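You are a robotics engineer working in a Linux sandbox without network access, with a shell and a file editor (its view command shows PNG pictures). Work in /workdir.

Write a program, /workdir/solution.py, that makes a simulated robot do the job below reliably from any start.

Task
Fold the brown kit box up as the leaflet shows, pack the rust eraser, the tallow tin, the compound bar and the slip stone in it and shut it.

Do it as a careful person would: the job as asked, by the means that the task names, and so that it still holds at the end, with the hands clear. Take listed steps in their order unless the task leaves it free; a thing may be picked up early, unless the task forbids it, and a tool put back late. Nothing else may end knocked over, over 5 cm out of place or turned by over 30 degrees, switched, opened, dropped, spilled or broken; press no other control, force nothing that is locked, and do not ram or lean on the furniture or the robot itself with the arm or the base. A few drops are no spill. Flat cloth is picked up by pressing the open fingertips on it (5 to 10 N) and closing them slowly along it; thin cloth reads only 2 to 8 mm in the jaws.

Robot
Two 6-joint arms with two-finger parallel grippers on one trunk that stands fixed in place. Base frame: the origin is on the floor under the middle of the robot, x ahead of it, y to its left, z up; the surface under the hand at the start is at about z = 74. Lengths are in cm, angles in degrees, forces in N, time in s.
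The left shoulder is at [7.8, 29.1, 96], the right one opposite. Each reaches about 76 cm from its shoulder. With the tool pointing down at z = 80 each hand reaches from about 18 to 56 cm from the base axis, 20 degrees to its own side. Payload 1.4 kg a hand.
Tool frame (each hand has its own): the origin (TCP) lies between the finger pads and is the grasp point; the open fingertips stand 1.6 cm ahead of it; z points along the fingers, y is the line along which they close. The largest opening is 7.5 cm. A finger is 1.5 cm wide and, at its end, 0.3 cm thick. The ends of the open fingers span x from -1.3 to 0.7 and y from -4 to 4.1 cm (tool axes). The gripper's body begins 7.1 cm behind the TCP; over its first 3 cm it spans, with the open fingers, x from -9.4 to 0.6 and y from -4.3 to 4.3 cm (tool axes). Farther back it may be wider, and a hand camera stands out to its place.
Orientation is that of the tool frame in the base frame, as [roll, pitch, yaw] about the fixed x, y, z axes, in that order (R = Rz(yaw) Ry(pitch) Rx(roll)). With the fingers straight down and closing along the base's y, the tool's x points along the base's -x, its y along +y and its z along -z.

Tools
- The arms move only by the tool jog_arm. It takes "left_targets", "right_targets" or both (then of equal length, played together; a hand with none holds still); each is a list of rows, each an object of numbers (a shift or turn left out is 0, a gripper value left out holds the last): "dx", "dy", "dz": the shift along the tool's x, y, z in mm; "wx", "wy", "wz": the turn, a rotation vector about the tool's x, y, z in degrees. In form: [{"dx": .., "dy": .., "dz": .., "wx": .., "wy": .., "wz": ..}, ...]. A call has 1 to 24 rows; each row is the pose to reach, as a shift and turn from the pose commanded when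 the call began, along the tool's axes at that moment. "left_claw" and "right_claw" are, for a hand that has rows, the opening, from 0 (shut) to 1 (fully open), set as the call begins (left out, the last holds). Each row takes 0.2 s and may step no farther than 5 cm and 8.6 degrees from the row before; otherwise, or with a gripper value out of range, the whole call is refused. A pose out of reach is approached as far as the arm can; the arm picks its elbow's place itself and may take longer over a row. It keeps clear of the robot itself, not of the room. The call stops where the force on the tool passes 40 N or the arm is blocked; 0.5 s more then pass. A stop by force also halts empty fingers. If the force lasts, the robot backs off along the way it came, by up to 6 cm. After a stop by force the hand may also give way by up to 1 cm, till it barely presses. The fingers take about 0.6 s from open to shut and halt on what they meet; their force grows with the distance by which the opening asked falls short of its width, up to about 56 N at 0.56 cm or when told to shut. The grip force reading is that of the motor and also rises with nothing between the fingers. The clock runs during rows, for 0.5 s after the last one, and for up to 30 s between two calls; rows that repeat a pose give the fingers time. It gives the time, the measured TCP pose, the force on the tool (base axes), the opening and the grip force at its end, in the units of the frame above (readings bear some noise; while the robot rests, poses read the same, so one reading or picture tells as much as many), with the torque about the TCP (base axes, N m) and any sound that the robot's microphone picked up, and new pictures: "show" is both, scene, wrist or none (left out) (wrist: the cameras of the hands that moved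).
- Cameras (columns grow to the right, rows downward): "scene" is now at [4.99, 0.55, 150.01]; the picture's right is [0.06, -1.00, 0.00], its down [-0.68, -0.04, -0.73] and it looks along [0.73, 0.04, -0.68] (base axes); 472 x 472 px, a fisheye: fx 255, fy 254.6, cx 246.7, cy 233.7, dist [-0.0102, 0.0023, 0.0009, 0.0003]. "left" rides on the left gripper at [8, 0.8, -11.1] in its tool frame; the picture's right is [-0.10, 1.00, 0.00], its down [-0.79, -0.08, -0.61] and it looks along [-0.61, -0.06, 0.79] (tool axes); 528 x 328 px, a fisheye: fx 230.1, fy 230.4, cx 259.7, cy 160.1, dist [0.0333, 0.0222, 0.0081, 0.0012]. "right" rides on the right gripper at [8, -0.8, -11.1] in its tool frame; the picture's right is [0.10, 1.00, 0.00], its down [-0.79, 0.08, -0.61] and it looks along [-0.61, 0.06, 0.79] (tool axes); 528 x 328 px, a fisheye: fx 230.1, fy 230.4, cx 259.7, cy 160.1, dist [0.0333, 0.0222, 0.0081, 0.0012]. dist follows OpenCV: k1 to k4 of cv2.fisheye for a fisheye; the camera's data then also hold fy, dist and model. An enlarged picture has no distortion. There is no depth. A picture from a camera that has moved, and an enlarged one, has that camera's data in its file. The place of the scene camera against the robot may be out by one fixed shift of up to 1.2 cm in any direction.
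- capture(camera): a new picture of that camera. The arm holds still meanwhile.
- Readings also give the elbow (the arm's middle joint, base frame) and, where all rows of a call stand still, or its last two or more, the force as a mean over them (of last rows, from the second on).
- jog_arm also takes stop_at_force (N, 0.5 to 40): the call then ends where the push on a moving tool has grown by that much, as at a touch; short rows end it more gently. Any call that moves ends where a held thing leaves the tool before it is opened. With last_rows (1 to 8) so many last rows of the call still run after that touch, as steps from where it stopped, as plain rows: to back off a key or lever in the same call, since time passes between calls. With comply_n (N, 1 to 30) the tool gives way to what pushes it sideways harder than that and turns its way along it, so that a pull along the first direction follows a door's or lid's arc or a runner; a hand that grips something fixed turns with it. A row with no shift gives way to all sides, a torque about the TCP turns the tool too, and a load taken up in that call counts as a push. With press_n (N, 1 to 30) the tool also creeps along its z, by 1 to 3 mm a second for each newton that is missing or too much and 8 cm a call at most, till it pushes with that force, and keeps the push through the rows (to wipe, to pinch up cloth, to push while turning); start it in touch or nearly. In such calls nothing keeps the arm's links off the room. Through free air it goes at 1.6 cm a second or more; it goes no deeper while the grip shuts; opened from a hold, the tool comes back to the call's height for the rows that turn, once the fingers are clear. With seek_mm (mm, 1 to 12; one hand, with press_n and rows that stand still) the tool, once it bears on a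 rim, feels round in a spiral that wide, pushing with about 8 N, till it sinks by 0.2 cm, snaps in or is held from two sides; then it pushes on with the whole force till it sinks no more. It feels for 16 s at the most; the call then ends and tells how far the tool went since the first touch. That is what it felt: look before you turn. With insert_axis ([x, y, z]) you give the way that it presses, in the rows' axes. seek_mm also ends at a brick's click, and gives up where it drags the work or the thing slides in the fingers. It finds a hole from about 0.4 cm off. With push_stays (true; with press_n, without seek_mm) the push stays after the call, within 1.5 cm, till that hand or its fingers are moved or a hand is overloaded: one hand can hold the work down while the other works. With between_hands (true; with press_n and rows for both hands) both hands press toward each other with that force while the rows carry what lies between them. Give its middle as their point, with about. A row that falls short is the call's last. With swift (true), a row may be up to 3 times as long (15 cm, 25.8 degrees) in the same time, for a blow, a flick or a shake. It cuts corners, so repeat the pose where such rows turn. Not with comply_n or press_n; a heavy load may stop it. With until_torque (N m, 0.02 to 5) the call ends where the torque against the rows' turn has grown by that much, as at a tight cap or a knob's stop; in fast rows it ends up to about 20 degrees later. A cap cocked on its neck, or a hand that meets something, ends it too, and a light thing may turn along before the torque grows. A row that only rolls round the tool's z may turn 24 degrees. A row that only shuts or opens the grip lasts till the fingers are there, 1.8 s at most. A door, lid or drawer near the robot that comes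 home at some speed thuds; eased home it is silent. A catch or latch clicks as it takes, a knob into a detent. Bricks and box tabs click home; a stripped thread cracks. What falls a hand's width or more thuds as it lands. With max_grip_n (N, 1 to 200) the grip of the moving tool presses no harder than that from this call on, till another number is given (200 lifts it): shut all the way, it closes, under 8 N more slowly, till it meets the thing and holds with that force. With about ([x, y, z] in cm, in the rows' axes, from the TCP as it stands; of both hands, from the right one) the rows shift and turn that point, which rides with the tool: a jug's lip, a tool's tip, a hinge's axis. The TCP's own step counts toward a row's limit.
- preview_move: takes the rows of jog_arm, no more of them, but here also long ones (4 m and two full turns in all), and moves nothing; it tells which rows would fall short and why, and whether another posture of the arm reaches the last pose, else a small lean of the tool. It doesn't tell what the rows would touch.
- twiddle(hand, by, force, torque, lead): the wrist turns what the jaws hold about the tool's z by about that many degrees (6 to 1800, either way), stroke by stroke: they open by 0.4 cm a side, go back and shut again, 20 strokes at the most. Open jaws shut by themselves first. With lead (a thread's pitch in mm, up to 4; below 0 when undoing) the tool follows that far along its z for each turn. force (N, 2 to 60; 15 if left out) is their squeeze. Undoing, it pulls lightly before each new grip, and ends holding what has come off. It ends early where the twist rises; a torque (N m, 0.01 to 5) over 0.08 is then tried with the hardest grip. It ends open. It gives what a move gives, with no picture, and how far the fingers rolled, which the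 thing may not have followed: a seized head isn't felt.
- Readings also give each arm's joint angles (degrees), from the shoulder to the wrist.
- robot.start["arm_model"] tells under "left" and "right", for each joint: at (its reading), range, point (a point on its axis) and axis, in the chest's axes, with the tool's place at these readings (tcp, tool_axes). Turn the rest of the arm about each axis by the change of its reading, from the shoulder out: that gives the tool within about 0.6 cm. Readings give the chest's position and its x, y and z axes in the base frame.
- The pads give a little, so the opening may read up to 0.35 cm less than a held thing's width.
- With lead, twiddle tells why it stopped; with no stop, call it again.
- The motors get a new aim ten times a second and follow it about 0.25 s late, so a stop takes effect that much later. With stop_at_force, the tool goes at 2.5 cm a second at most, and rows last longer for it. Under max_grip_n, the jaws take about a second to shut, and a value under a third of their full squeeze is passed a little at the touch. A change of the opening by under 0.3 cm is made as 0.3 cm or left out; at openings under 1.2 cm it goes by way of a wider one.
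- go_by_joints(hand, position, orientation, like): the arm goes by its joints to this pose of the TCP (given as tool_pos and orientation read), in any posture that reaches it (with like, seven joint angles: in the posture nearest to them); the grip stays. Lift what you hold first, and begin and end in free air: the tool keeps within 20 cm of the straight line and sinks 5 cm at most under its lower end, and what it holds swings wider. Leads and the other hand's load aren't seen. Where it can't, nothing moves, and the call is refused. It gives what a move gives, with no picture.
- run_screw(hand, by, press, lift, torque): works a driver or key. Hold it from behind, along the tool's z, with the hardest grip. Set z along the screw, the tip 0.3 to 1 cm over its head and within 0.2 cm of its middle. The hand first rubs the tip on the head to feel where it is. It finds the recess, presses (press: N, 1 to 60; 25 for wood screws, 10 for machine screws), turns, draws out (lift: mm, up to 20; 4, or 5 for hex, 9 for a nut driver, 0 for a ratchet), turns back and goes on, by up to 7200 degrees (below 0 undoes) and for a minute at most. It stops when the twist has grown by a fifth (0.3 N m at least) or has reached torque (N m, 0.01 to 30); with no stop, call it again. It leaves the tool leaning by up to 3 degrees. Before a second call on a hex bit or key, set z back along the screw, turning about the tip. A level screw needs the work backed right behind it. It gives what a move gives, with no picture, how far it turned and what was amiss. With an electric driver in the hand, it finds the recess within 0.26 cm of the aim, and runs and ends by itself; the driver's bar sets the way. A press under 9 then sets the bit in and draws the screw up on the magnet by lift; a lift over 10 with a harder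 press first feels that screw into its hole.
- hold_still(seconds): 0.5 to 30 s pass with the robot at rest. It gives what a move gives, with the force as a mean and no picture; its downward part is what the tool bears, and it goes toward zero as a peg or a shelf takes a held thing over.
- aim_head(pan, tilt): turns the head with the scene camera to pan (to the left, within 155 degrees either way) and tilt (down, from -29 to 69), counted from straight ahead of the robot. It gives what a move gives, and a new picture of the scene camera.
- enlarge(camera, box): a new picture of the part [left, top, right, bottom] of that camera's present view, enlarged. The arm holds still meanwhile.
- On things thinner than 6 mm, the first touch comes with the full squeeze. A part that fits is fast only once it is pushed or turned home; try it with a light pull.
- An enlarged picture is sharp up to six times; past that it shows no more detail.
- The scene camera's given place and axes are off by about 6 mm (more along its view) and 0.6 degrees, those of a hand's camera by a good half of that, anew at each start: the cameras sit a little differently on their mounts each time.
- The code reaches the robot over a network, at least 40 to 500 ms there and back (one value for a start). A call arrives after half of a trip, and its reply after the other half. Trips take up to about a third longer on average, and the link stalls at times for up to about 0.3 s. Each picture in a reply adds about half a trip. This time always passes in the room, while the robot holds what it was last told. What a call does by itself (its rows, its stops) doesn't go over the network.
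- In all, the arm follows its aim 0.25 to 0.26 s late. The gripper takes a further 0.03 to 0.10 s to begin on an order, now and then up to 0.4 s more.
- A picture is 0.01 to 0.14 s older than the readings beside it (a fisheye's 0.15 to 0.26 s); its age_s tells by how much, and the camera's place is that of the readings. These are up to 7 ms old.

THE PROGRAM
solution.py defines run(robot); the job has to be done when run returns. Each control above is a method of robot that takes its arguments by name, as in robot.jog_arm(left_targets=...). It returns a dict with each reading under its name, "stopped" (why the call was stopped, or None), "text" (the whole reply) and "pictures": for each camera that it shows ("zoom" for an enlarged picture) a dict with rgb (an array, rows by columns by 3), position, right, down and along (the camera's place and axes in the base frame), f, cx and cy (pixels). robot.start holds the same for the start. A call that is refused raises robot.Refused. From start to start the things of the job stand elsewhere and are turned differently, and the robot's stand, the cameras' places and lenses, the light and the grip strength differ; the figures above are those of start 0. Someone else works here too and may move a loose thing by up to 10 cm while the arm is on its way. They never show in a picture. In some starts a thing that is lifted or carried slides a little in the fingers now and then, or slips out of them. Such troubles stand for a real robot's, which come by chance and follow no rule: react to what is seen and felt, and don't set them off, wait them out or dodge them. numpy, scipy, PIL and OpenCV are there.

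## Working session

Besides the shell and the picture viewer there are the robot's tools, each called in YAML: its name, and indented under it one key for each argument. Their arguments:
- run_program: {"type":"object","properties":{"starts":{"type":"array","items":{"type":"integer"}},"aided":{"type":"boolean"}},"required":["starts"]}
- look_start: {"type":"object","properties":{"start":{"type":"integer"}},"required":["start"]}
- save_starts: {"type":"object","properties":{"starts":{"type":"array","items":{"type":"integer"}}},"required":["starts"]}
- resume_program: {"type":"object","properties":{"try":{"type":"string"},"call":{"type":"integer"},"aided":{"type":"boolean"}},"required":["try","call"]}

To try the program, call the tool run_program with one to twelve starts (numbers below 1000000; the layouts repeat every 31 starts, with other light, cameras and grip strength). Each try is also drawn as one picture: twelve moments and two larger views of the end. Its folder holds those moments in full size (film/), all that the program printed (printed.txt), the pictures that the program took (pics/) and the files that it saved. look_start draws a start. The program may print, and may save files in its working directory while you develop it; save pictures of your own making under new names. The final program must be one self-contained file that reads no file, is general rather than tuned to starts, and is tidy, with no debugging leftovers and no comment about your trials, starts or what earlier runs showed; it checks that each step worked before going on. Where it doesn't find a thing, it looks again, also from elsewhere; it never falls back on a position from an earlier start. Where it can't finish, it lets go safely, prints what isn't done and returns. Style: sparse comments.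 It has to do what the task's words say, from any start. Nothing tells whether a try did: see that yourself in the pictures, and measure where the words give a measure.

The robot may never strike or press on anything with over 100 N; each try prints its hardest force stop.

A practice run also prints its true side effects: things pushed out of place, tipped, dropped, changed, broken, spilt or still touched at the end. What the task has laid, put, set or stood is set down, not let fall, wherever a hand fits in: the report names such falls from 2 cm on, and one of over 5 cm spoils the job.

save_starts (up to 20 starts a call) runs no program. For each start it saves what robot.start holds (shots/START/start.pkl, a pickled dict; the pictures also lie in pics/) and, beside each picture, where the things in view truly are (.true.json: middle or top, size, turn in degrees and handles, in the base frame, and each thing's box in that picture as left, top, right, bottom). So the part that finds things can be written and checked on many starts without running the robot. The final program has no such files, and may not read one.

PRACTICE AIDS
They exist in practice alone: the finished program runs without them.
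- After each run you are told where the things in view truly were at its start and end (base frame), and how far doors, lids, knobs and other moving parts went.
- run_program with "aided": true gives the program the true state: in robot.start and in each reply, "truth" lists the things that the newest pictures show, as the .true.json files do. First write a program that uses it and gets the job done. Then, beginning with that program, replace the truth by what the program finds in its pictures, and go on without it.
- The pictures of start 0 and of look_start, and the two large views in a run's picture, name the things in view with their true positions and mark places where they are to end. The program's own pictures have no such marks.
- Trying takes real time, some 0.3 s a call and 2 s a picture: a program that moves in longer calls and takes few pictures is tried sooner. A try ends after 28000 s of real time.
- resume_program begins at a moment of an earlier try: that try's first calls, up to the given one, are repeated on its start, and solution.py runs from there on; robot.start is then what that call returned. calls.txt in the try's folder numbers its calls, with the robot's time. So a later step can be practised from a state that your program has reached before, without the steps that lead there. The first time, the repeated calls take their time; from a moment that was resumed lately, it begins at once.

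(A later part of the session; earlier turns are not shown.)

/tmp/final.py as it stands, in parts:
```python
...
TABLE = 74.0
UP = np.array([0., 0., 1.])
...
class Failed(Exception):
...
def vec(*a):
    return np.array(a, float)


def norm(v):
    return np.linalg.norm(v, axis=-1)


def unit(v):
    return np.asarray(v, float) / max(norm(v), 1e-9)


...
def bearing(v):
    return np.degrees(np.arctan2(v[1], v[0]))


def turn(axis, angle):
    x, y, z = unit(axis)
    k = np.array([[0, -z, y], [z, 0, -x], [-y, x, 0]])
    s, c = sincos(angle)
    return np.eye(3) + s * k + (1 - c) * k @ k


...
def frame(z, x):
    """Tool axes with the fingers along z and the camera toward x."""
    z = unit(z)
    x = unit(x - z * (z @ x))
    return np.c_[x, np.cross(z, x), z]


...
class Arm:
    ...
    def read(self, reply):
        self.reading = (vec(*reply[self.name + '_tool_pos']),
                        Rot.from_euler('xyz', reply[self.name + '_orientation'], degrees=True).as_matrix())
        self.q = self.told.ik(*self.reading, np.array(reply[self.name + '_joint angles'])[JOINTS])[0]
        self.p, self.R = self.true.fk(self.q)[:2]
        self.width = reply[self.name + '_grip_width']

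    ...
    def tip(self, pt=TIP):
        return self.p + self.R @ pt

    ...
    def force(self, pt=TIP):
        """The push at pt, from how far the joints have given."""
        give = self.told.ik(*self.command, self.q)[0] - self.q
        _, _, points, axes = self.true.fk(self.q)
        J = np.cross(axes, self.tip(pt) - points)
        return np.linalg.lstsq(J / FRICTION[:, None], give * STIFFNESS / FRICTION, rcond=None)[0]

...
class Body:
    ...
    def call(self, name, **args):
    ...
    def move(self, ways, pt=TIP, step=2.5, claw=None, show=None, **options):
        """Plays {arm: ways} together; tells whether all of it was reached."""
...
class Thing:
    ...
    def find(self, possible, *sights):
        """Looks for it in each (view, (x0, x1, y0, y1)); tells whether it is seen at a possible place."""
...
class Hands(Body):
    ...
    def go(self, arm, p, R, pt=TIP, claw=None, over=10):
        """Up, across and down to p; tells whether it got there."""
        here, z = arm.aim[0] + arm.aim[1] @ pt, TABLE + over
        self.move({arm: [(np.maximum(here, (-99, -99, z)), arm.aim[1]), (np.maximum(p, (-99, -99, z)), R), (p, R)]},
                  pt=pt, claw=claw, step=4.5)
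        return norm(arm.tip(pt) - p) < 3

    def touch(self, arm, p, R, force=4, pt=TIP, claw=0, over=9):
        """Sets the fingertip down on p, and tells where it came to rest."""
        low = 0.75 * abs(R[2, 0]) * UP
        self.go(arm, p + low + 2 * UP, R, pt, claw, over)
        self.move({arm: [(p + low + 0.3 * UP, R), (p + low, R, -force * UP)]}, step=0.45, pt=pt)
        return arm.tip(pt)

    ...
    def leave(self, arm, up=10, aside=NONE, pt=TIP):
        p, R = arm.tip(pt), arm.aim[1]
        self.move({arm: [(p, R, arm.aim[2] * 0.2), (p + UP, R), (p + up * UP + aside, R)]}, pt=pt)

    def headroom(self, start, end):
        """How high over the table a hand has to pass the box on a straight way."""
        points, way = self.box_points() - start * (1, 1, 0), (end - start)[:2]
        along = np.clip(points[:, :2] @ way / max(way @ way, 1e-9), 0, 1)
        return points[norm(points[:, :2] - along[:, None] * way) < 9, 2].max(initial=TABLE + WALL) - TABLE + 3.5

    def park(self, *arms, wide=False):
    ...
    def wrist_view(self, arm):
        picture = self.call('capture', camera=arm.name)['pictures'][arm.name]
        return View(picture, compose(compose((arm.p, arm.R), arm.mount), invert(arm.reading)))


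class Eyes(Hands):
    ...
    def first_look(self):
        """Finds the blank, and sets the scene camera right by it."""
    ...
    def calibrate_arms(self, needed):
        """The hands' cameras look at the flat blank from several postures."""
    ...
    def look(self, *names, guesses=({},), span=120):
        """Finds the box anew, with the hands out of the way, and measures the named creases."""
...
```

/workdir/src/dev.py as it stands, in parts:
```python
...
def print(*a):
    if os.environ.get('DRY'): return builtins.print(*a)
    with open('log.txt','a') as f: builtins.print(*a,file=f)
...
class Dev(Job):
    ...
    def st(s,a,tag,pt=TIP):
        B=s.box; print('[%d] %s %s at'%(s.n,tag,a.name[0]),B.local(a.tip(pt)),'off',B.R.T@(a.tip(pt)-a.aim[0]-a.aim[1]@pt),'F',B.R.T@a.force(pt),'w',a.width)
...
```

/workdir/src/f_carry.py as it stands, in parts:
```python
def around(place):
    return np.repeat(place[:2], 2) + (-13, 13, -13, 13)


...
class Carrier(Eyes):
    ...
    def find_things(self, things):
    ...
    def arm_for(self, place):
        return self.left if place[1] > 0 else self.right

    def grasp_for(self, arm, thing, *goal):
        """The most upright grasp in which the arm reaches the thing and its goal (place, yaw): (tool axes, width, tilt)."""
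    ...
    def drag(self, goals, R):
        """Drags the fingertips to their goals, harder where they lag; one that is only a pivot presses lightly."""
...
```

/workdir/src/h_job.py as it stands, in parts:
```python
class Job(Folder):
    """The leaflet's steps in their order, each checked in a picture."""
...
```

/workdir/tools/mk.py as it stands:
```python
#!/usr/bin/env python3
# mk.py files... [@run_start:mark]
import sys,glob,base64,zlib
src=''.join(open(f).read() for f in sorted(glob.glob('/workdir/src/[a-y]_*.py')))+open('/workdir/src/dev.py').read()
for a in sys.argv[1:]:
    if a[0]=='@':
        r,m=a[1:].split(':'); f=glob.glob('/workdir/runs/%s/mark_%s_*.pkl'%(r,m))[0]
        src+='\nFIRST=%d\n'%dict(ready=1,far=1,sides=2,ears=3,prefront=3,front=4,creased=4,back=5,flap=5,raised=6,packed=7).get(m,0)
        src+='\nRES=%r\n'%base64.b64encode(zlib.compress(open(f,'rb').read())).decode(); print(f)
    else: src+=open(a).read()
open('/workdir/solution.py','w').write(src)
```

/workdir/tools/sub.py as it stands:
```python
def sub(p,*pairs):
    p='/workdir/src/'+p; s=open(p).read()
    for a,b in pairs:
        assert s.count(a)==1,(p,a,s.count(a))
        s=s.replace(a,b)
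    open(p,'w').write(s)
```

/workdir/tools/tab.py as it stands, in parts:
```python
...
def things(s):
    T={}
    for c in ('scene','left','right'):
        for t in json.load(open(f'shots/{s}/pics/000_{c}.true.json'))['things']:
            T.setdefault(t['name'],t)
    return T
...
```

run_program:
  starts: [5]
  aided: true

```text
start 5: the program ran to its end; ended at 17 s after 12 calls; force stops 7, the hardest at 40 N; side effects: none; picture: runs/084_start5/film.png
truly, at the start (base frame, cm): brown kit box middle [52.1, 3.3, 74.1], turned 23.0 degrees; rust eraser middle [73.7, 44.6, 75.0], turned 52.0 degrees; brown kit box inside top [52.0, 3.5, 74.3], turned 23.0 degrees; tallow tin middle [54.4, -45.9, 75.0], turned 108.0 degrees; compound bar middle [44.1, 33.0, 75.3], turned 144.0 degrees; slip stone middle [68.3, -43.2, 74.9], turned 129.0 degrees; brown kit box left lid wing middle [32.8, 19.8, 74.1], turned to 0.0 degrees (shut 90.0, open 0.0); brown kit box left back ear middle [36.3, 8.8, 74.1], turned to 0.0 degrees (shut 90.0, open 0.0); brown kit box lid middle [43.3, 23.9, 74.1], turned to -0.0 degrees (shut 90.0, open 0.0); brown kit box back wall middle [47.6, 13.9, 74.1], turned to 0.0 degrees (shut 90.0, open 0.0); brown kit box left side middle [40.7, -1.5, 74.1], turned to 0.0 degrees (shut 90.0, open 0.0); brown kit box lid flap middle [39.2, 33.5, 74.1], turned to 0.0 degrees (shut 90.0, open 0.0); brown kit box right lid wing middle [53.6, 28.7, 74.1], turned to 0.0 degrees (shut 90.0, open 0.0); brown kit box right back ear middle [59.1, 18.6, 74.1], turned to 0.0 degrees (shut 90.0, open 0.0); brown kit box left front ear middle [45.1, -11.9, 74.1], turned to 0.0 degrees (shut 90.0, open 0.0); brown kit box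 right side middle [63.5, 8.2, 74.1], turned to -0.0 degrees (shut 90.0, open 0.0)
truly, at the end (base frame, cm): brown kit box middle [52.1, 3.3, 74.1], turned 23.0 degrees; rust eraser middle [73.7, 44.6, 75.0], turned 52.0 degrees; brown kit box inside top [52.0, 3.5, 74.3], turned 23.0 degrees; tallow tin middle [54.4, -45.9, 75.0], turned 108.0 degrees; compound bar middle [44.1, 33.0, 75.3], turned 144.0 degrees; slip stone middle [68.3, -43.2, 74.9], turned 129.0 degrees; brown kit box right lid wing middle [53.6, 28.7, 74.1], turned to 0.0 degrees (shut 90.0, open 0.0); brown kit box right back ear middle [59.1, 18.6, 74.1], turned to 0.0 degrees (shut 90.0, open 0.0); brown kit box right side middle [63.5, 8.2, 74.1], turned to -0.0 degrees (shut 90.0, open 0.0); brown kit box lid middle [43.3, 23.9, 74.1], turned to -0.0 degrees (shut 90.0, open 0.0); brown kit box lid flap middle [39.2, 33.5, 74.1], turned to 0.0 degrees (shut 90.0, open 0.0); brown kit box back wall middle [47.6, 13.9, 74.1], turned to 0.0 degrees (shut 90.0, open 0.0); light puck middle [68.5, 70.0, 75.4], turned -90.0 degrees; post cap middle [62.1, 70.0, 74.8], turned -90.0 degrees; post cap middle [56.9, 70.0, 74.8], turned -90.0 degrees; brown kit box right front ear middle [67.9, -2.1, 74.1], turned to -0.0 degrees (shut 90.0, open 0.0)
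truly, parts that move: brown kit box left lid wing turns from 90 (shut) to 0 (open) degrees: 0 at the start, 0 to 0 on the way, 0 at the end; brown kit box left back ear turns from 90 (shut) to 0 (open) degrees: 0 at the start, 0 to 0 on the way, 0 at the end; brown kit box lid turns from 90 (shut) to 0 (open) degrees: -0 at the start, -0 to -0 on the way, -0 at the end; brown kit box back wall turns from 90 (shut) to 0 (open) degrees: 0 at the start, 0 to 0 on the way, 0 at the end; brown kit box left side turns from 90 (shut) to 0 (open) degrees: 0 at the start, 0 to 0 on the way, 0 at the end; brown kit box lid flap turns from 90 (shut) to 0 (open) degrees: 0 at the start, 0 to 0 on the way, 0 at the end; brown kit box right lid wing turns from 90 (shut) to 0 (open) degrees: 0 at the start, 0 to 0 on the way, 0 at the end; brown kit box right back ear turns from 90 (shut) to 0 (open) degrees: 0 at the start, 0 to 0 on the way, 0 at the end
62 True miss [0.2 0.2 0.6] rot [ 0.2 -0.4 -0.1] elbow 76.0 want 77.0 0.0 0.0 ["left joints allow a turn about the tool's z of: [120.0, -120.0]"]
66 True miss [-0.4  0.  -0.5] rot [ 0.2  0.9 -0. ] elbow 57.0 want 57.0 0.0 0.0 ["left joints allow a turn about the tool's z of: [120.0, -120.0]"]
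68 True miss [0.3 0.1 1.2] rot [ 0.3 -1.5  0. ] elbow 44.0 want 43.0 0.0 0.0 ["left joints allow a turn about the tool's z of: [120.0, -120.0]"]
69 True miss [0.4 0.1 1.7] rot [ 0.3 -1.8  0. ] elbow 33.0 want 32.0 0.0 0.0 ["left joints allow a turn about the tool's z of: [120.0, -120.0]"]
70 False miss [-0.5  0.2  0.5] rot [-0.6 -1.4  0.6] elbow 31.0 want 14.0 0.0 1.0 ["left joints allow a turn about the tool's z of: [120.0, -120.0]"]
71 False miss [-2.7  0.1 -2. ] rot [-1.1  2.   0.8] elbow 33.0 want 14.0 0.0 3.7 ['left hand out of reach, approached as far as the arm can: row 1 (row 1: the arm is stretched; short by 0.5 cm and 1.0 degrees)', "left joints allow a turn about the tool's z of: [120.0, -120.0]"]
72 False miss [-4.3 -0.1 -3.3] rot [-1.3  3.7  0.7] elbow 33.0 want 24.0 3.7 0.5 ["left joints allow a turn about the tool's z of: [120.0, -120.0]"]
73 False miss [-6.  -0.3 -4.5] rot [-1.2  5.8  1. ] elbow 32.0 want 31.0 1.6 5.0 ["left joints allow a turn about the tool's z of: [120.0, -120.0]"]
74 False miss [-6.5 -0.3 -3.4] rot [-1.7  4.3  1.4] elbow 33.0 want 33.0 2.0 6.9 ["left joints allow a turn about the tool's z of: [120.0, -120.0]"]
75 False miss [-8.  -0.5 -4.3] rot [-1.9  5.9  1.6] elbow 32.0 want 32.0 2.5 8.4 ["left joints allow a turn about the tool's z of: [120.0, -120.0]"]
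```

```bash
cd /workdir && grep -n "def grasp_for" -A48 src/f_carry.py; sed -n 80,120p src/dev.py
```

```text
42:    def grasp_for(self, arm, thing, *goal):
43-        """The most upright grasp in which the arm reaches the thing and its goal (place, yaw): (tool axes, width, tilt)."""
44-        def reached(place, R):
45-            return all(norm(arm.true.ik(place + z * UP - R @ TIP, R, vec(0, 50, 60, 50, 90, 0), TIP, 1.1 * SPARE)[1:]) < 1
46-                       for z in (0.5, 6))
47-
48-        radial = bearing(thing.place - arm.true.points[0])
49-        choices = [(tilt + 3 * abs(roll) + 1.5 * abs(skew) + across, tilt, roll, skew, across)
50-                   for tilt in (0, 15, 30, 42, 50) for roll in (0, -12, 12, -20, 20) for skew in (0, -12, 12, -24, 24)
51-                   for across in ((0, 90) if thing.size[0] < JAW - 0.8 and not skew else (0,))]
52-        for _, tilt, roll, skew, across in sorted(choices):
53-            yaw = radial + skew + (0 if thing.round else wrap(thing.yaw + across - radial, 180))
54-            R = turn(UP, yaw) @ turn((1, 0, 0), roll) @ turn((0, 1, 0), -tilt) @ frame(-UP, vec(-1, 0, 0))
55-            if reached(thing.place, R) and (not goal or reached(goal[0], swung(R, goal[1] - yaw + across))):
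56-                return R, thing.size[0 if across else 1], max(tilt, 2 * abs(roll), across / 2)
57-        if goal:
58-            return self.grasp_for(arm, thing)
59-        raise Failed('the %s is out of reach' % thing.name)
60-
61-    def pick(self, arm, thing, *goal):
62-        """Takes the thing and lifts it; tells whether it is held."""
63-        self.park()
64-        for _ in range(3):
65-            R, last = self.grasp_for(arm, thing, *goal)[0], thing.place
66-            self.go(arm, last + 5 * UP - 4 * R[:, 2], R, claw=1, over=self.headroom(arm.tip(), last))
67-            if not thing.find(self.on_table, (self.wrist_view(arm), around(last))):
68-                return False
69-            if norm(thing.place - last) < 2.5:
70-                break
71-        R, width, _ = self.grasp_for(arm, thing, *goal)
72-        on_card = cv2.dilate(self.footprint(self.box.pose), np.ones((5, 5)))[self.cell(thing.place)]
73-        p = thing.place + (0.35 + CARD * on_card + 0.75 * abs(R[2, 0]) + (width / 2 + 1.2) * abs(R[2, 1])) * UP
74-        claw = min(1, (width + 3) / JAW)
75-        self.move({arm: [(p + 3.5 * UP, R)] * 2}, claw=claw, step=1.5)
76-        miss = p + 3.5 * UP - arm.tip()
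77-        self.move({arm: [(p + miss * (0.6, 0.6, 0), R)] * 2}, step=0.7)
78-        self.move({arm: [(arm.aim[0] + R @ TIP, R)] * 7}, claw=0, max_grip_n=GRIP)
79-        thing.held = compose(invert((arm.p, arm.R)), (thing.place, turn(UP, thing.yaw)))
80-        self.move({arm: [(p + 3 * UP, R)]}, step=1)
81-        if 1.2 < arm.width < claw * JAW - 0.4:
82-            self.load = arm, thing
83-            return True
84-        self.move({arm: [(p + 3 * UP, R)] * 2 + [(p + 8 * UP, R)]}, claw=1)
85-        return False
86-
87-    def put(self, arm, thing, place, yaw):
88-        """Sets the held thing down, its long side (or the jaws' normal) along yaw; tells whether it got there."""
89-        pt, grip = thing.held[0], arm.aim[1]
90-        axis = np.cross(grip[:, 1], UP) if thing.round else grip @ thing.held[1][:, 0]
```

```bash
cd /workdir && python3 - <<'EOF'
exec(open('tools/sub.py').read())
sub('f_carry.py',
('''        """The most upright grasp in which the arm reaches the thing and its goal (place, yaw): (tool axes, width, tilt)."""
''','''        """The most upright grasp that reaches the thing and its goal (place, yaw): (tool axes, width or 0 for none, tilt)."""
        def axes(yaw, roll, tilt):
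            return turn(UP, yaw) @ turn((1, 0, 0), roll) @ turn((0, 1, 0), -tilt) @ frame(-UP, vec(-1, 0, 0))

'''),
('''            R = turn(UP, yaw) @ turn((1, 0, 0), roll) @ turn((0, 1, 0), -tilt) @ frame(-UP, vec(-1, 0, 0))
            if reached''','''            R = axes(yaw, roll, tilt)
            if reached'''),
('''        if goal:
            return self.grasp_for(arm, thing)
        raise Failed('the %s is out of reach' % thing.name)
''','''        return self.grasp_for(arm, thing) if goal else (axes(radial, 0, 57), 0, 57)

    def rake(self, arm, thing, R):
        """Draws a thing that is too far off to be grasped nearer, with the fingertips pressed on its top."""
        out = unit(R[:, 2] * (1, 1, 0))
        self.touch(arm, thing.place + thing.size[2] * UP, R, over=6)
        self.drag({arm: arm.tip() - 8 * out}, {arm: R})
        self.leave(arm)
'''),
('''        R, width, _ = self.grasp_for(arm, thing, *goal)
''','''        R, width, _ = self.grasp_for(arm, thing, *goal)
        if not width:
            self.rake(arm, thing, R)
            return False
'''))
EOF
cat > /tmp/t_rake.py <<'EOF'

def run(robot):
    job=Job(robot)
    job.first_look(); job.find_things(job.things); job.calibrate_arms(3); job.look()
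    for t in job.things:
        arm=job.arm_for(t.place)
        radial=bearing(t.place-arm.true.points[0])
        if norm((t.place-arm.true.points[0])[:2])<52: continue
        R=turn(UP, radial) @ turn((0, 1, 0), -57) @ frame(-UP, vec(-1, 0, 0))
        job.park()
        job.go(arm, t.place + 5 * UP - 4 * R[:, 2], R, claw=1, over=job.headroom(arm.tip(), t.place))
        t.find(job.on_table, (job.wrist_view(arm), around(t.place)))
        a=dict(job.truth[t.name]); n=job.n
        job.rake(arm,t,R)
        job.park(); job.call('capture',camera='scene')
        b=job.truth[t.name]
        builtins.print(t.name,t.place,a['centre'],a['yaw'],'->',b['centre'],b['yaw'],b['tilt'],'calls',job.n-n,job.grasp_for(arm,t)[1:])
EOF
python3 tools/mk.py /tmp/t_rake.py
```

```text
(no output)
```

run_program:
  starts: [625,11,29]
  aided: true

```text
start 625: the program ran to its end; ended at 82 s after 44 calls; force stops 0; side effects: none; picture: runs/085_start625/film.png
truly, at the start (base frame, cm): brown kit box middle [52.1, 3.3, 74.1], turned 23.0 degrees; rust eraser middle [73.7, 44.6, 75.0], turned 52.0 degrees; brown kit box inside top [52.0, 3.5, 74.3], turned 23.0 degrees; tallow tin middle [54.4, -45.9, 75.0], turned 108.0 degrees; compound bar middle [44.1, 33.0, 75.3], turned 144.0 degrees; slip stone middle [68.3, -43.2, 74.9], turned 129.0 degrees; brown kit box left back ear middle [36.3, 8.8, 74.1], turned to 0.0 degrees (shut 90.0, open 0.0); brown kit box left lid wing middle [32.8, 19.8, 74.1], turned to 0.0 degrees (shut 90.0, open 0.0); brown kit box lid middle [43.3, 23.9, 74.1], turned to -0.0 degrees (shut 90.0, open 0.0); brown kit box back wall middle [47.6, 13.9, 74.1], turned to 0.0 degrees (shut 90.0, open 0.0); brown kit box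 left side middle [40.7, -1.5, 74.1], turned to 0.0 degrees (shut 90.0, open 0.0); brown kit box lid flap middle [39.2, 33.5, 74.1], turned to 0.0 degrees (shut 90.0, open 0.0); brown kit box right lid wing middle [53.6, 28.7, 74.1], turned to 0.0 degrees (shut 90.0, open 0.0); brown kit box right back ear middle [59.1, 18.6, 74.1], turned to 0.0 degrees (shut 90.0, open 0.0); brown kit box left front ear middle [45.1, -11.9, 74.1], turned to 0.0 degrees (shut 90.0, open 0.0); brown kit box front wall middle [56.6, -7.2, 74.1], turned to -0.0 degrees (shut 90.0, open 0.0)
truly, at the end (base frame, cm): brown kit box middle [52.1, 3.3, 74.1], turned 23.0 degrees; rust eraser middle [73.7, 44.6, 75.0], turned 52.0 degrees; brown kit box inside top [52.0, 3.5, 74.3], turned 23.0 degrees; tallow tin middle [54.4, -45.9, 75.0], turned 108.0 degrees; compound bar middle [44.1, 33.0, 75.3], turned 144.0 degrees; slip stone middle [68.3, -43.2, 74.9], turned 129.0 degrees; brown kit box lid flap middle [39.2, 33.5, 74.1], turned to 0.0 degrees (shut 90.0, open 0.0); brown kit box left lid wing middle [32.8, 19.8, 74.1], turned to 0.0 degrees (shut 90.0, open 0.0); brown kit box lid middle [43.3, 23.9, 74.1], turned to -0.0 degrees (shut 90.0, open 0.0); brown kit box right lid wing middle [53.6, 28.7, 74.1], turned to 0.0 degrees (shut 90.0, open 0.0); brown kit box left back ear middle [36.3, 8.8, 74.1], turned to 0.0 degrees (shut 90.0, open 0.0); brown kit box back wall middle [47.6, 13.9, 74.1], turned to 0.0 degrees (shut 90.0, open 0.0); brown kit box left front ear middle [45.1, -11.9, 74.1], turned to 0.0 degrees (shut 90.0, open 0.0); brown kit box right back ear middle [59.1, 18.6, 74.1], turned to 0.0 degrees (shut 90.0, open 0.0)
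truly, parts that move: brown kit box left back ear turns from 90 (shut) to 0 (open) degrees: 0 at the start, 0 to 0 on the way, 0 at the end; brown kit box left lid wing turns from 90 (shut) to 0 (open) degrees: 0 at the start, 0 to 0 on the way, 0 at the end; brown kit box lid turns from 90 (shut) to 0 (open) degrees: -0 at the start, -0 to -0 on the way, -0 at the end; brown kit box back wall turns from 90 (shut) to 0 (open) degrees: 0 at the start, 0 to 0 on the way, 0 at the end; brown kit box left side turns from 90 (shut) to 0 (open) degrees: 0 at the start, 0 to 0 on the way, 0 at the end; brown kit box lid flap turns from 90 (shut) to 0 (open) degrees: 0 at the start, 0 to 0 on the way, 0 at the end; brown kit box right lid wing turns from 90 (shut) to 0 (open) degrees: 0 at the start, 0 to 0 on the way, 0 at the end; brown kit box right back ear turns from 90 (shut) to 0 (open) degrees: 0 at the start, 0 to 0 on the way, 0 at the end
rust eraser [76.1 46.3 74. ] [73.7, 44.6, 75.0] 52.0 -> [73.7, 44.6, 75.0] 52.0 0 calls 8 (np.float64(4.0), 50)
slip stone [ 69.5 -42.   74. ] [68.3, -43.2, 74.9] 129.0 -> [68.3, -43.2, 74.9] 129.0 0 calls 16 (np.float64(2.6), 50)

start 11: the program ran to its end; ended at 106 s after 52 calls; force stops 0; side effects: none; picture: runs/085_start11/film.png
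truly, at the start (base frame, cm): brown kit box middle [48.6, 3.5, 74.1], turned 12.0 degrees; rust eraser middle [50.3, 44.3, 75.0], turned 180.0 degrees; brown kit box inside top [48.5, 3.7, 74.3], turned 12.0 degrees; tallow tin middle [58.6, -23.8, 75.0], turned 178.0 degrees; compound bar middle [41.9, 39.5, 75.2], turned -100.0 degrees; slip stone middle [60.9, -41.3, 74.9], turned 165.0 degrees; brown kit box left back ear middle [34.0, 11.8, 74.1], turned to 0.0 degrees (shut 90.0, open 0.0); brown kit box left lid wing middle [32.6, 23.2, 74.2], turned to 0.0 degrees (shut 90.0, open 0.0); brown kit box left side middle [36.5, 0.8, 74.1], turned to 0.0 degrees (shut 90.0, open 0.0); brown kit box back wall middle [46.1, 14.7, 74.1], turned to -0.0 degrees (shut 90.0, open 0.0); brown kit box lid middle [43.8, 25.3, 74.2], turned to 0.0 degrees (shut 90.0, open 0.0); brown kit box lid flap middle [41.5, 35.5, 74.1], turned to -0.0 degrees (shut 90.0, open 0.0); brown kit box left front ear middle [38.9, -10.1, 74.1], turned to -0.0 degrees (shut 90.0, open 0.0); brown kit box right lid wing middle [54.8, 28.1, 74.2], turned to 0.0 degrees (shut 90.0, open 0.0); brown kit box right back ear middle [58.3, 17.2, 74.1], turned to 0.0 degrees (shut 90.0, open 0.0); brown kit box front wall middle [51.0, -7.6, 74.1], turned to -0.0 degrees (shut 90.0, open 0.0)
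truly, at the end (base frame, cm): brown kit box middle [48.6, 3.5, 74.1], turned 12.0 degrees; rust eraser middle [50.3, 44.3, 75.0], turned 180.0 degrees; brown kit box inside top [48.5, 3.7, 74.3], turned 12.0 degrees; tallow tin middle [58.6, -23.8, 75.0], turned 178.0 degrees; compound bar middle [41.9, 39.5, 75.2], turned -100.0 degrees; slip stone middle [60.9, -41.4, 74.9], turned 165.0 degrees; brown kit box lid flap middle [41.5, 35.5, 74.1], turned to -0.0 degrees (shut 90.0, open 0.0); brown kit box left lid wing middle [32.6, 23.2, 74.2], turned to 0.0 degrees (shut 90.0, open 0.0); brown kit box lid middle [43.8, 25.3, 74.2], turned to 0.0 degrees (shut 90.0, open 0.0); brown kit box left back ear middle [34.0, 11.8, 74.1], turned to 0.0 degrees (shut 90.0, open 0.0); brown kit box right lid wing middle [54.8, 28.1, 74.2], turned to 0.0 degrees (shut 90.0, open 0.0); brown kit box back wall middle [46.1, 14.7, 74.1], turned to -0.0 degrees (shut 90.0, open 0.0); brown kit box left front ear middle [38.9, -10.1, 74.1], turned to -0.0 degrees (shut 90.0, open 0.0); brown kit box inner wall middle [52.4, -13.6, 74.1], turned to -0.0 degrees (shut 90.0, open 0.0); brown kit box right back ear middle [58.3, 17.2, 74.1], turned to 0.0 degrees (shut 90.0, open 0.0); brown kit box wall top middle [51.7, -10.7, 74.1], turned to -0.0 degrees (shut 90.0, open 0.0)
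truly, parts that move: brown kit box left back ear turns from 90 (shut) to 0 (open) degrees: 0 at the start, 0 to 0 on the way, 0 at the end; brown kit box left lid wing turns from 90 (shut) to 0 (open) degrees: 0 at the start, 0 to 0 on the way, 0 at the end; brown kit box left side turns from 90 (shut) to 0 (open) degrees: 0 at the start, 0 to 0 on the way, 0 at the end; brown kit box back wall turns from 90 (shut) to 0 (open) degrees: -0 at the start, -0 to -0 on the way, -0 at the end; brown kit box lid turns from 90 (shut) to 0 (open) degrees: 0 at the start, 0 to 0 on the way, 0 at the end; brown kit box lid flap turns from 90 (shut) to 0 (open) degrees: -0 at the start, -0 to -0 on the way, -0 at the end; brown kit box left front ear turns from 90 (shut) to 0 (open) degrees: -0 at the start, -0 to -0 on the way, -0 at the end; brown kit box right lid wing turns from 90 (shut) to 0 (open) degrees: 0 at the start, 0 to 0 on the way, 0 at the end
tallow tin [ 58.7 -22.3  74. ] [58.6, -23.8, 75.0] 178.0 -> [58.6, -23.8, 75.0] 178.0 0 calls 16 (np.float64(5.2), 15)
slip stone [ 61.2 -39.9  74. ] [60.9, -41.3, 74.9] 165.0 -> [60.9, -41.4, 74.9] 165.0 0 calls 16 (np.float64(2.6), 30)

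start 29: the program ran to its end; ended at 54 s after 26 calls; force stops 0; side effects: none; picture: runs/085_start29/film.png
truly, at the start (base frame, cm): brown kit box middle [38.2, -14.3, 74.1], turned 32.0 degrees; rust eraser middle [37.6, 27.3, 75.0], turned -55.0 degrees; brown kit box inside top [38.1, -14.2, 74.3], turned 32.0 degrees; tallow tin middle [32.2, -41.1, 75.0], turned 58.0 degrees; compound bar middle [62.9, 21.1, 75.0], turned 163.0 degrees; slip stone middle [51.4, -46.4, 74.9], turned -139.0 degrees; brown kit box lid middle [26.5, 4.7, 74.1], turned to 0.0 degrees (shut 90.0, open 0.0); brown kit box left side middle [27.6, -20.8, 74.1], turned to 0.0 degrees (shut 90.0, open 0.0); brown kit box left front ear middle [33.5, -30.4, 74.1], turned to -0.0 degrees (shut 90.0, open 0.0); brown kit box back wall middle [32.2, -4.6, 74.1], turned to -0.0 degrees (shut 90.0, open 0.0); brown kit box left lid wing middle [16.6, -0.9, 74.1], turned to 0.0 degrees (shut 90.0, open 0.0); brown kit box front wall middle [44.2, -24.0, 74.1], turned to -0.0 degrees (shut 90.0, open 0.0); brown kit box lid flap middle [21.0, 13.6, 74.1], turned to 0.0 degrees (shut 90.0, open 0.0); brown kit box right lid wing middle [36.0, 11.0, 74.1], turned to 0.0 degrees (shut 90.0, open 0.0); brown kit box wall top middle [45.8, -26.7, 74.1], turned to -0.0 degrees (shut 90.0, open 0.0); brown kit box left back ear middle [21.7, -11.2, 74.1], turned to 0.0 degrees (shut 90.0, open 0.0)
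truly, at the end (base frame, cm): brown kit box middle [38.2, -14.3, 74.1], turned 32.0 degrees; rust eraser middle [34.7, 28.1, 75.0], turned -64.0 degrees; brown kit box inside top [38.1, -14.2, 74.3], turned 32.0 degrees; tallow tin middle [32.2, -41.1, 75.0], turned 58.0 degrees; compound bar middle [62.9, 21.1, 75.0], turned 163.0 degrees; slip stone middle [51.4, -46.4, 74.9], turned -139.0 degrees; brown kit box left front ear middle [33.5, -30.4, 74.1], turned to -0.0 degrees (shut 90.0, open 0.0); brown kit box left side middle [27.6, -20.8, 74.1], turned to 0.0 degrees (shut 90.0, open 0.0); brown kit box inner wall middle [47.4, -29.3, 74.1], turned to -0.0 degrees (shut 90.0, open 0.0); brown kit box wall top middle [45.8, -26.7, 74.1], turned to -0.0 degrees (shut 90.0, open 0.0); brown kit box front wall middle [44.2, -24.0, 74.1], turned to -0.0 degrees (shut 90.0, open 0.0); brown kit box lid flap middle [21.0, 13.6, 74.1], turned to 0.0 degrees (shut 90.0, open 0.0); brown kit box right lid wing middle [36.0, 11.0, 74.1], turned to 0.0 degrees (shut 90.0, open 0.0); brown kit box left back ear middle [21.7, -11.2, 74.1], turned to 0.0 degrees (shut 90.0, open 0.0); post cap middle [41.9, 65.0, 74.8], turned -90.0 degrees; brown kit box lid middle [26.5, 4.7, 74.1], turned to 0.0 degrees (shut 90.0, open 0.0)
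truly, parts that move: brown kit box lid turns from 90 (shut) to 0 (open) degrees: 0 at the start, 0 to 0 on the way, 0 at the end; brown kit box left side turns from 90 (shut) to 0 (open) degrees: 0 at the start, 0 to 0 on the way, 0 at the end; brown kit box left front ear turns from 90 (shut) to 0 (open) degrees: -0 at the start, -0 to -0 on the way, -0 at the end; brown kit box back wall turns from 90 (shut) to 0 (open) degrees: -0 at the start, -0 to -0 on the way, -0 at the end; brown kit box left lid wing turns from 90 (shut) to 0 (open) degrees: 0 at the start, 0 to 0 on the way, 0 at the end; brown kit box front wall turns from 90 (shut) to 0 (open) degrees: -0 at the start, -0 to -0 on the way, -0 at the end; brown kit box lid flap turns from 90 (shut) to 0 (open) degrees: 0 at the start, 0 to 0 on the way, 0 at the end; brown kit box right lid wing turns from 90 (shut) to 0 (open) degrees: 0 at the start, 0 to 0 on the way, 0 at the end
compound bar [62.6 21.6 74. ] [62.9, 21.1, 75.0] 163.0 -> [62.9, 21.1, 75.0] 163.0 0 calls 8 (np.float64(3.0), 30)
```

```bash
cd /workdir && cat runs/085_start11/log.txt | cut -c1-220 | tail -40; cat runs/085_start29/log.txt | cut -c1-220 | tail -12; cat runs/085_start625/log.txt | cut -c1-220 | tail -30; grep -n "def drag" -A22 src/f_carry.py
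```

```text
[16] look (48.1 4.7 13) q=0.98 :  | 48.6 3.5 12 
  [21] stopped in row 4 (right hand): the arm was blocked; the commanded pose is now the measured
[16] look (37.1 -13.4 31) q=0.90 :  | 38.2 -14.3 32 
  [21] stopped in row 4 (left hand): the arm was blocked (hand on something outside); the command
[16] look (52.1 4.3 23) q=0.90 :  | 52.1 3.3 23 
162:    def drag(self, goals, R):
163-        """Drags the fingertips to their goals, harder where they lag; one that is only a pivot presses lightly."""
164-        far = {arm: norm(goal - arm.tip()) for arm, goal in goals.items()}
165-        press = {arm: 2.5 + 7.5 * far[arm] / max(far.values()) for arm in goals}
166-        pull = {arm: press[arm] / 3 for arm in goals}
167-        for _ in range(int(max(far.values()) / 1.5) + 6):
168-            start = {arm: arm.tip() for arm in goals}
169-            steps = {arm: (goals[arm] - start[arm]) * (1, 1, 0) for arm in goals}
170-            most = max(map(norm, steps.values()))
171-            if most < 0.35:
172-                return
173-            steps = {arm: step * min(1, 2 / most) for arm, step in steps.items()}
174-            self.move({arm: [(start[arm] + step, R[arm], pull[arm] * step / max(norm(step), 0.6) - press[arm] * UP)]
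175-                       for arm, step in steps.items()}, step=1)
176-            for arm, step in steps.items():
177-                pull[arm] = np.clip(pull[arm] + norm(step) - (arm.tip() - start[arm]) @ unit(step), 0.5, 8)
178-
179-    def shift(self, x, y, spots):
180-        """Slides the box to (x, y), square to the robot, with a fingertip pressed on each of two spots (v)."""
181-        for attempt in range(12):
182-            B, goal = self.box, Box(lying(x, y, 0, self.box.lid))
183-            if norm(goal.middle - B.middle) < 0.8 + 0.12 * attempt and abs(B.yaw) < 2.5 + 0.35 * attempt:
184-                return
```

View /workdir/runs/085_start11/film.png

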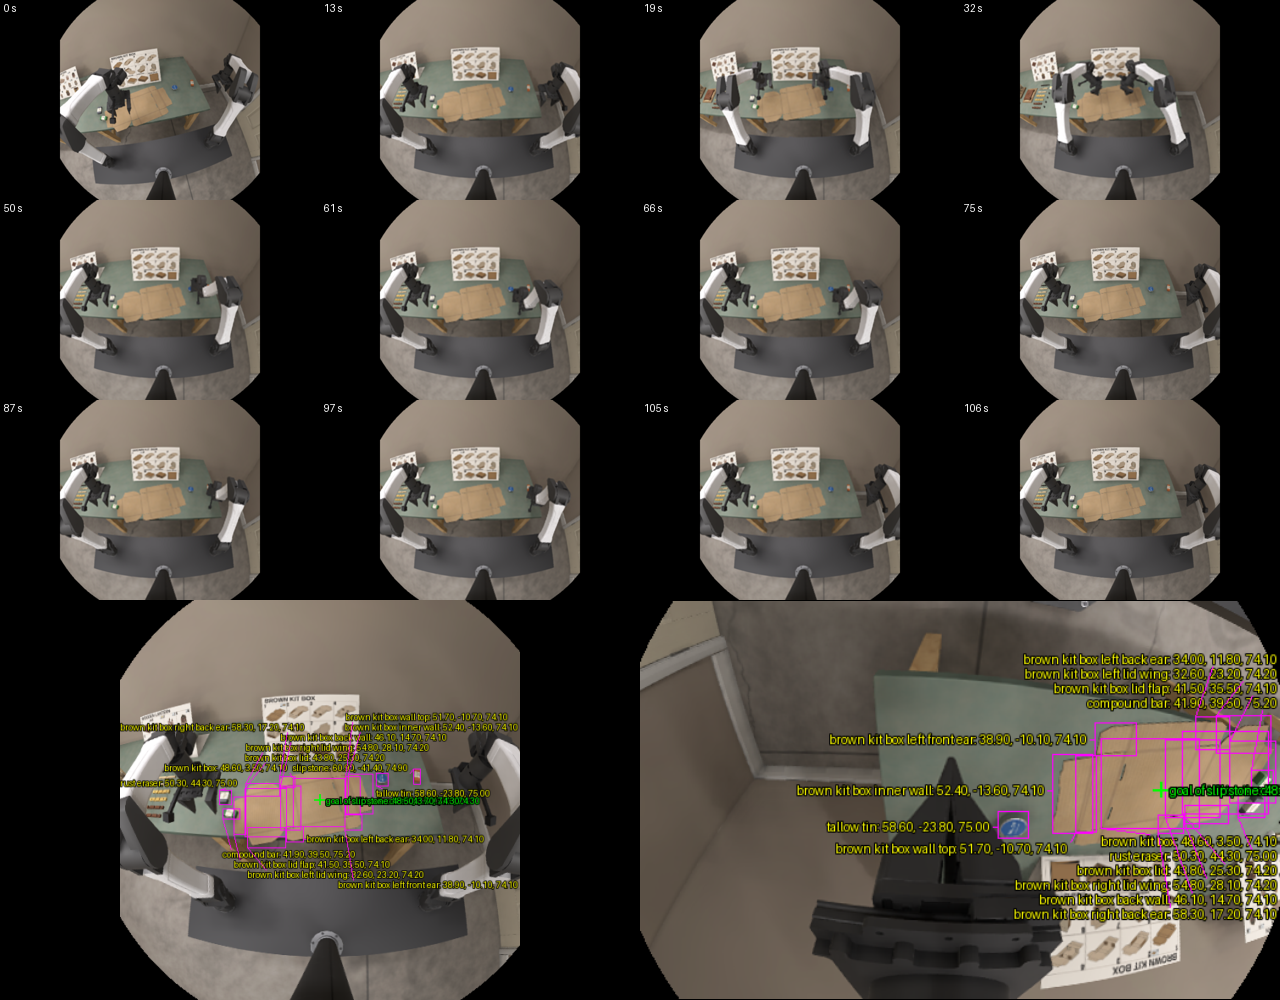

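```bash
cd /workdir && cat > /tmp/t_rake.py <<'EOF'

def run(robot):
    job=Job(robot)
    job.first_look(); job.find_things(job.things); job.calibrate_arms(3); job.look()
    arm=job.right
    for tilt in (30,40,45,50,54,58):
        job.park()
        p=vec(62,-32,TABLE)
        R=turn(UP, 0) @ turn((0, 1, 0), -tilt) @ frame(-UP, vec(-1, 0, 0))
        job.go(arm,p+7*UP,R,claw=0)
        for z in (5,4,3,2,1,0):
            ok=job.move({arm:[(p+z*UP,R,-(z==0)*4*UP)]*2},step=0.4)
            if not ok: break
        builtins.print(tilt,z,ok,'tip',arm.tip()-p,'tilt',np.degrees(np.arccos(-arm.R[2,2])).round(1),'F',arm.force())
        job.leave(arm)
    for t,tilt in ((job.things[1],30),(job.things[3],42),(job.things[0],30)):
        arm=job.arm_for(t.place)
        radial=bearing(t.place-arm.true.points[0])
        R=turn(UP, radial) @ turn((0, 1, 0), -tilt) @ frame(-UP, vec(-1, 0, 0))
        job.park()
        job.go(arm, t.place + 5 * UP - 4 * R[:, 2], R, claw=1, over=job.headroom(arm.tip(), t.place))
        t.find(job.on_table, (job.wrist_view(arm), around(t.place)))
        a=dict(job.truth[t.name]); n=job.n
        job.rake(arm,t,R)
        job.park(); job.call('capture',camera='scene')
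        b=job.truth[t.name]
        builtins.print(t.name,t.place,a['centre'],a['yaw'],'->',b['centre'],b['yaw'],b['tilt'],'calls',job.n-n,job.grasp_for(arm,t)[1:])
EOF
python3 tools/mk.py /tmp/t_rake.py
```

```text
(no output)
```

run_program:
  starts: [11]
  aided: true

```text
start 11: the program ran to its end; ended at 223 s after 104 calls; force stops 0; side effects: none; picture: runs/086_start11/film.png
truly, at the start (base frame, cm): brown kit box middle [48.6, 3.5, 74.1], turned 12.0 degrees; rust eraser middle [50.3, 44.3, 75.0], turned 180.0 degrees; brown kit box inside top [48.5, 3.7, 74.3], turned 12.0 degrees; tallow tin middle [58.6, -23.8, 75.0], turned 178.0 degrees; compound bar middle [41.9, 39.5, 75.2], turned -100.0 degrees; slip stone middle [60.9, -41.3, 74.9], turned 165.0 degrees; brown kit box left back ear middle [34.0, 11.8, 74.1], turned to 0.0 degrees (shut 90.0, open 0.0); brown kit box left lid wing middle [32.6, 23.2, 74.2], turned to 0.0 degrees (shut 90.0, open 0.0); brown kit box left side middle [36.5, 0.8, 74.1], turned to 0.0 degrees (shut 90.0, open 0.0); brown kit box back wall middle [46.1, 14.7, 74.1], turned to -0.0 degrees (shut 90.0, open 0.0); brown kit box lid middle [43.8, 25.3, 74.2], turned to 0.0 degrees (shut 90.0, open 0.0); brown kit box lid flap middle [41.5, 35.5, 74.1], turned to -0.0 degrees (shut 90.0, open 0.0); brown kit box left front ear middle [38.9, -10.1, 74.1], turned to -0.0 degrees (shut 90.0, open 0.0); brown kit box right lid wing middle [54.8, 28.1, 74.2], turned to 0.0 degrees (shut 90.0, open 0.0); brown kit box right back ear middle [58.3, 17.2, 74.1], turned to 0.0 degrees (shut 90.0, open 0.0); brown kit box front wall middle [51.0, -7.6, 74.1], turned to -0.0 degrees (shut 90.0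, open 0.0)
truly, at the end (base frame, cm): brown kit box middle [48.6, 3.5, 74.1], turned 12.0 degrees; rust eraser middle [44.3, 42.3, 75.0], turned 179.0 degrees; brown kit box inside top [48.5, 3.7, 74.3], turned 12.0 degrees; tallow tin middle [51.1, -24.6, 75.0], turned 178.0 degrees; compound bar middle [39.9, 38.5, 75.2], turned -79.0 degrees; slip stone middle [54.7, -40.1, 74.9], turned 165.0 degrees; brown kit box lid flap middle [41.5, 35.5, 74.1], turned to -0.0 degrees (shut 90.0, open 0.0); brown kit box left lid wing middle [32.6, 23.2, 74.2], turned to -0.0 degrees (shut 90.0, open 0.0); brown kit box lid middle [43.8, 25.3, 74.2], turned to 0.0 degrees (shut 90.0, open 0.0); brown kit box left back ear middle [34.0, 11.8, 74.1], turned to 0.0 degrees (shut 90.0, open 0.0); brown kit box right lid wing middle [54.8, 28.1, 74.2], turned to -0.0 degrees (shut 90.0, open 0.0); brown kit box back wall middle [46.1, 14.7, 74.1], turned to -0.0 degrees (shut 90.0, open 0.0); brown kit box left front ear middle [38.9, -10.1, 74.1], turned to -0.0 degrees (shut 90.0, open 0.0); brown kit box right back ear middle [58.3, 17.2, 74.1], turned to 0.0 degrees (shut 90.0, open 0.0); brown kit box inner wall middle [52.4, -13.6, 74.1], turned to 0.0 degrees (shut 90.0, open 0.0); brown kit box left side middle [36.5, 0.8, 74.1], turned to 0.0 degrees (shut 90.0, open 0.0)
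truly, parts that move: brown kit box left back ear turns from 90 (shut) to 0 (open) degrees: 0 at the start, 0 to 0 on the way, 0 at the end; brown kit box left lid wing turns from 90 (shut) to 0 (open) degrees: 0 at the start, 0 to 0 on the way, -0 at the end; brown kit box left side turns from 90 (shut) to 0 (open) degrees: 0 at the start, 0 to 0 on the way, 0 at the end; brown kit box back wall turns from 90 (shut) to 0 (open) degrees: -0 at the start, -0 to -0 on the way, -0 at the end; brown kit box lid turns from 90 (shut) to 0 (open) degrees: 0 at the start, 0 to 0 on the way, 0 at the end; brown kit box lid flap turns from 90 (shut) to 0 (open) degrees: -0 at the start, -0 to -0 on the way, -0 at the end; brown kit box left front ear turns from 90 (shut) to 0 (open) degrees: -0 at the start, -0 to -0 on the way, -0 at the end; brown kit box right lid wing turns from 90 (shut) to 0 (open) degrees: 0 at the start, 0 to 0 on the way, -0 at the end
30 0 True tip [-0.7 -0.4  0.6] tilt 29.3 F [ 2.3  0.3 -8.2]
40 0 True tip [-0.6 -0.4  0.6] tilt 39.3 F [ 4.4  0.3 -9.6]
45 0 True tip [-0.5 -0.3  0.7] tilt 44.4 F [  6.    0.2 -10.8]
50 0 True tip [-0.7 -0.4  0.7] tilt 49.4 F [  9.    0.2 -13.1]
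54 0 True tip [-0.6 -0.4  0.8] tilt 53.4 F [ 11.7   0.1 -14.5]
58 0 True tip [-0.2 -0.4  1.4] tilt 57.5 F [ 18.5  -0.1 -18.3]
tallow tin [ 58.5 -22.3  74. ] [58.6, -23.8, 75.0] 178.0 -> [51.1, -24.6, 75.0] 178.0 0 calls 9 (np.float64(5.2), 15)
slip stone [ 61.3 -39.8  74. ] [60.9, -41.3, 74.9] 165.0 -> [54.7, -40.1, 74.9] 165.0 0 calls 9 (np.float64(2.6), 30)
rust eraser [49.4 45.7 74. ] [50.3, 44.3, 75.0] 180.0 -> [44.3, 42.3, 75.0] 179.0 0 calls 10 (np.float64(4.0), 0)
```

```bash
cd /workdir && python3 - <<'EOF'
exec(open('tools/sub.py').read())
sub('f_carry.py',
('''            R, last = self.grasp_for(arm, thing, *goal)[0], thing.place
            self.go(arm, last + 5 * UP - 4 * R[:, 2], R, claw=1, over=self.headroom(arm.tip(), last))
''','''            R, last = self.grasp_for(arm, thing, *goal)[0], thing.place
            self.go(arm, last + (5 + 8 * R[2, 0] ** 2) * UP - 4 * R[:, 2], R, claw=1, over=self.headroom(arm.tip(), last))
'''),
('(axes(radial, 0, 57), 0, 57)','(axes(radial, 0, 56), 0, 56)'),
('''        self.touch(arm, thing.place + thing.size[2] * UP, R, over=6)
''','''        self.touch(arm, thing.place + thing.size[2] * UP - 0.6 * out, R, over=6)
        self.st(arm, 'rake %s' % (arm.tip() - thing.place))  #D
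'''),
('''            for arm, step in steps.items():
                pull[arm] =''','''            for arm, step in steps.items():
                if len(goals) == 1: self.st(arm, 'drag %.1f %s' % (pull[arm], arm.q))  #D
                pull[arm] ='''))
EOF
cat > /tmp/t_rake.py <<'EOF'

def run(robot):
    job=Job(robot)
    job.first_look(); job.find_things(job.things); job.calibrate_arms(3); job.look()
    for t in job.things:
        arm=job.arm_for(t.place)
        radial=bearing(t.place-arm.true.points[0])
        if norm((t.place-arm.true.points[0])[:2])<60: continue
        R=turn(UP, radial) @ turn((0, 1, 0), -56) @ frame(-UP, vec(-1, 0, 0))
        job.park(); p0=t.place
        for h in (5,5+8*R[2,0]**2):
            job.go(arm, p0 + h * UP - 4 * R[:, 2], R, claw=1, over=job.headroom(arm.tip(), t.place))
            ok=t.find(job.on_table, (job.wrist_view(arm), around(p0)))
            builtins.print(ok,p0,t.place,t.yaw)
        a=dict(job.truth[t.name]); n=job.n
        job.rake(arm,t,R)
        job.park(); job.call('capture',camera='scene')
        b=job.truth[t.name]
        builtins.print(t.name,t.place,a['centre'],a['yaw'],'->',b['centre'],b['yaw'],b['tilt'],'calls',job.n-n,job.grasp_for(arm,t)[1:])
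EOF
python3 tools/mk.py /tmp/t_rake.py
```

```text
(no output)
```

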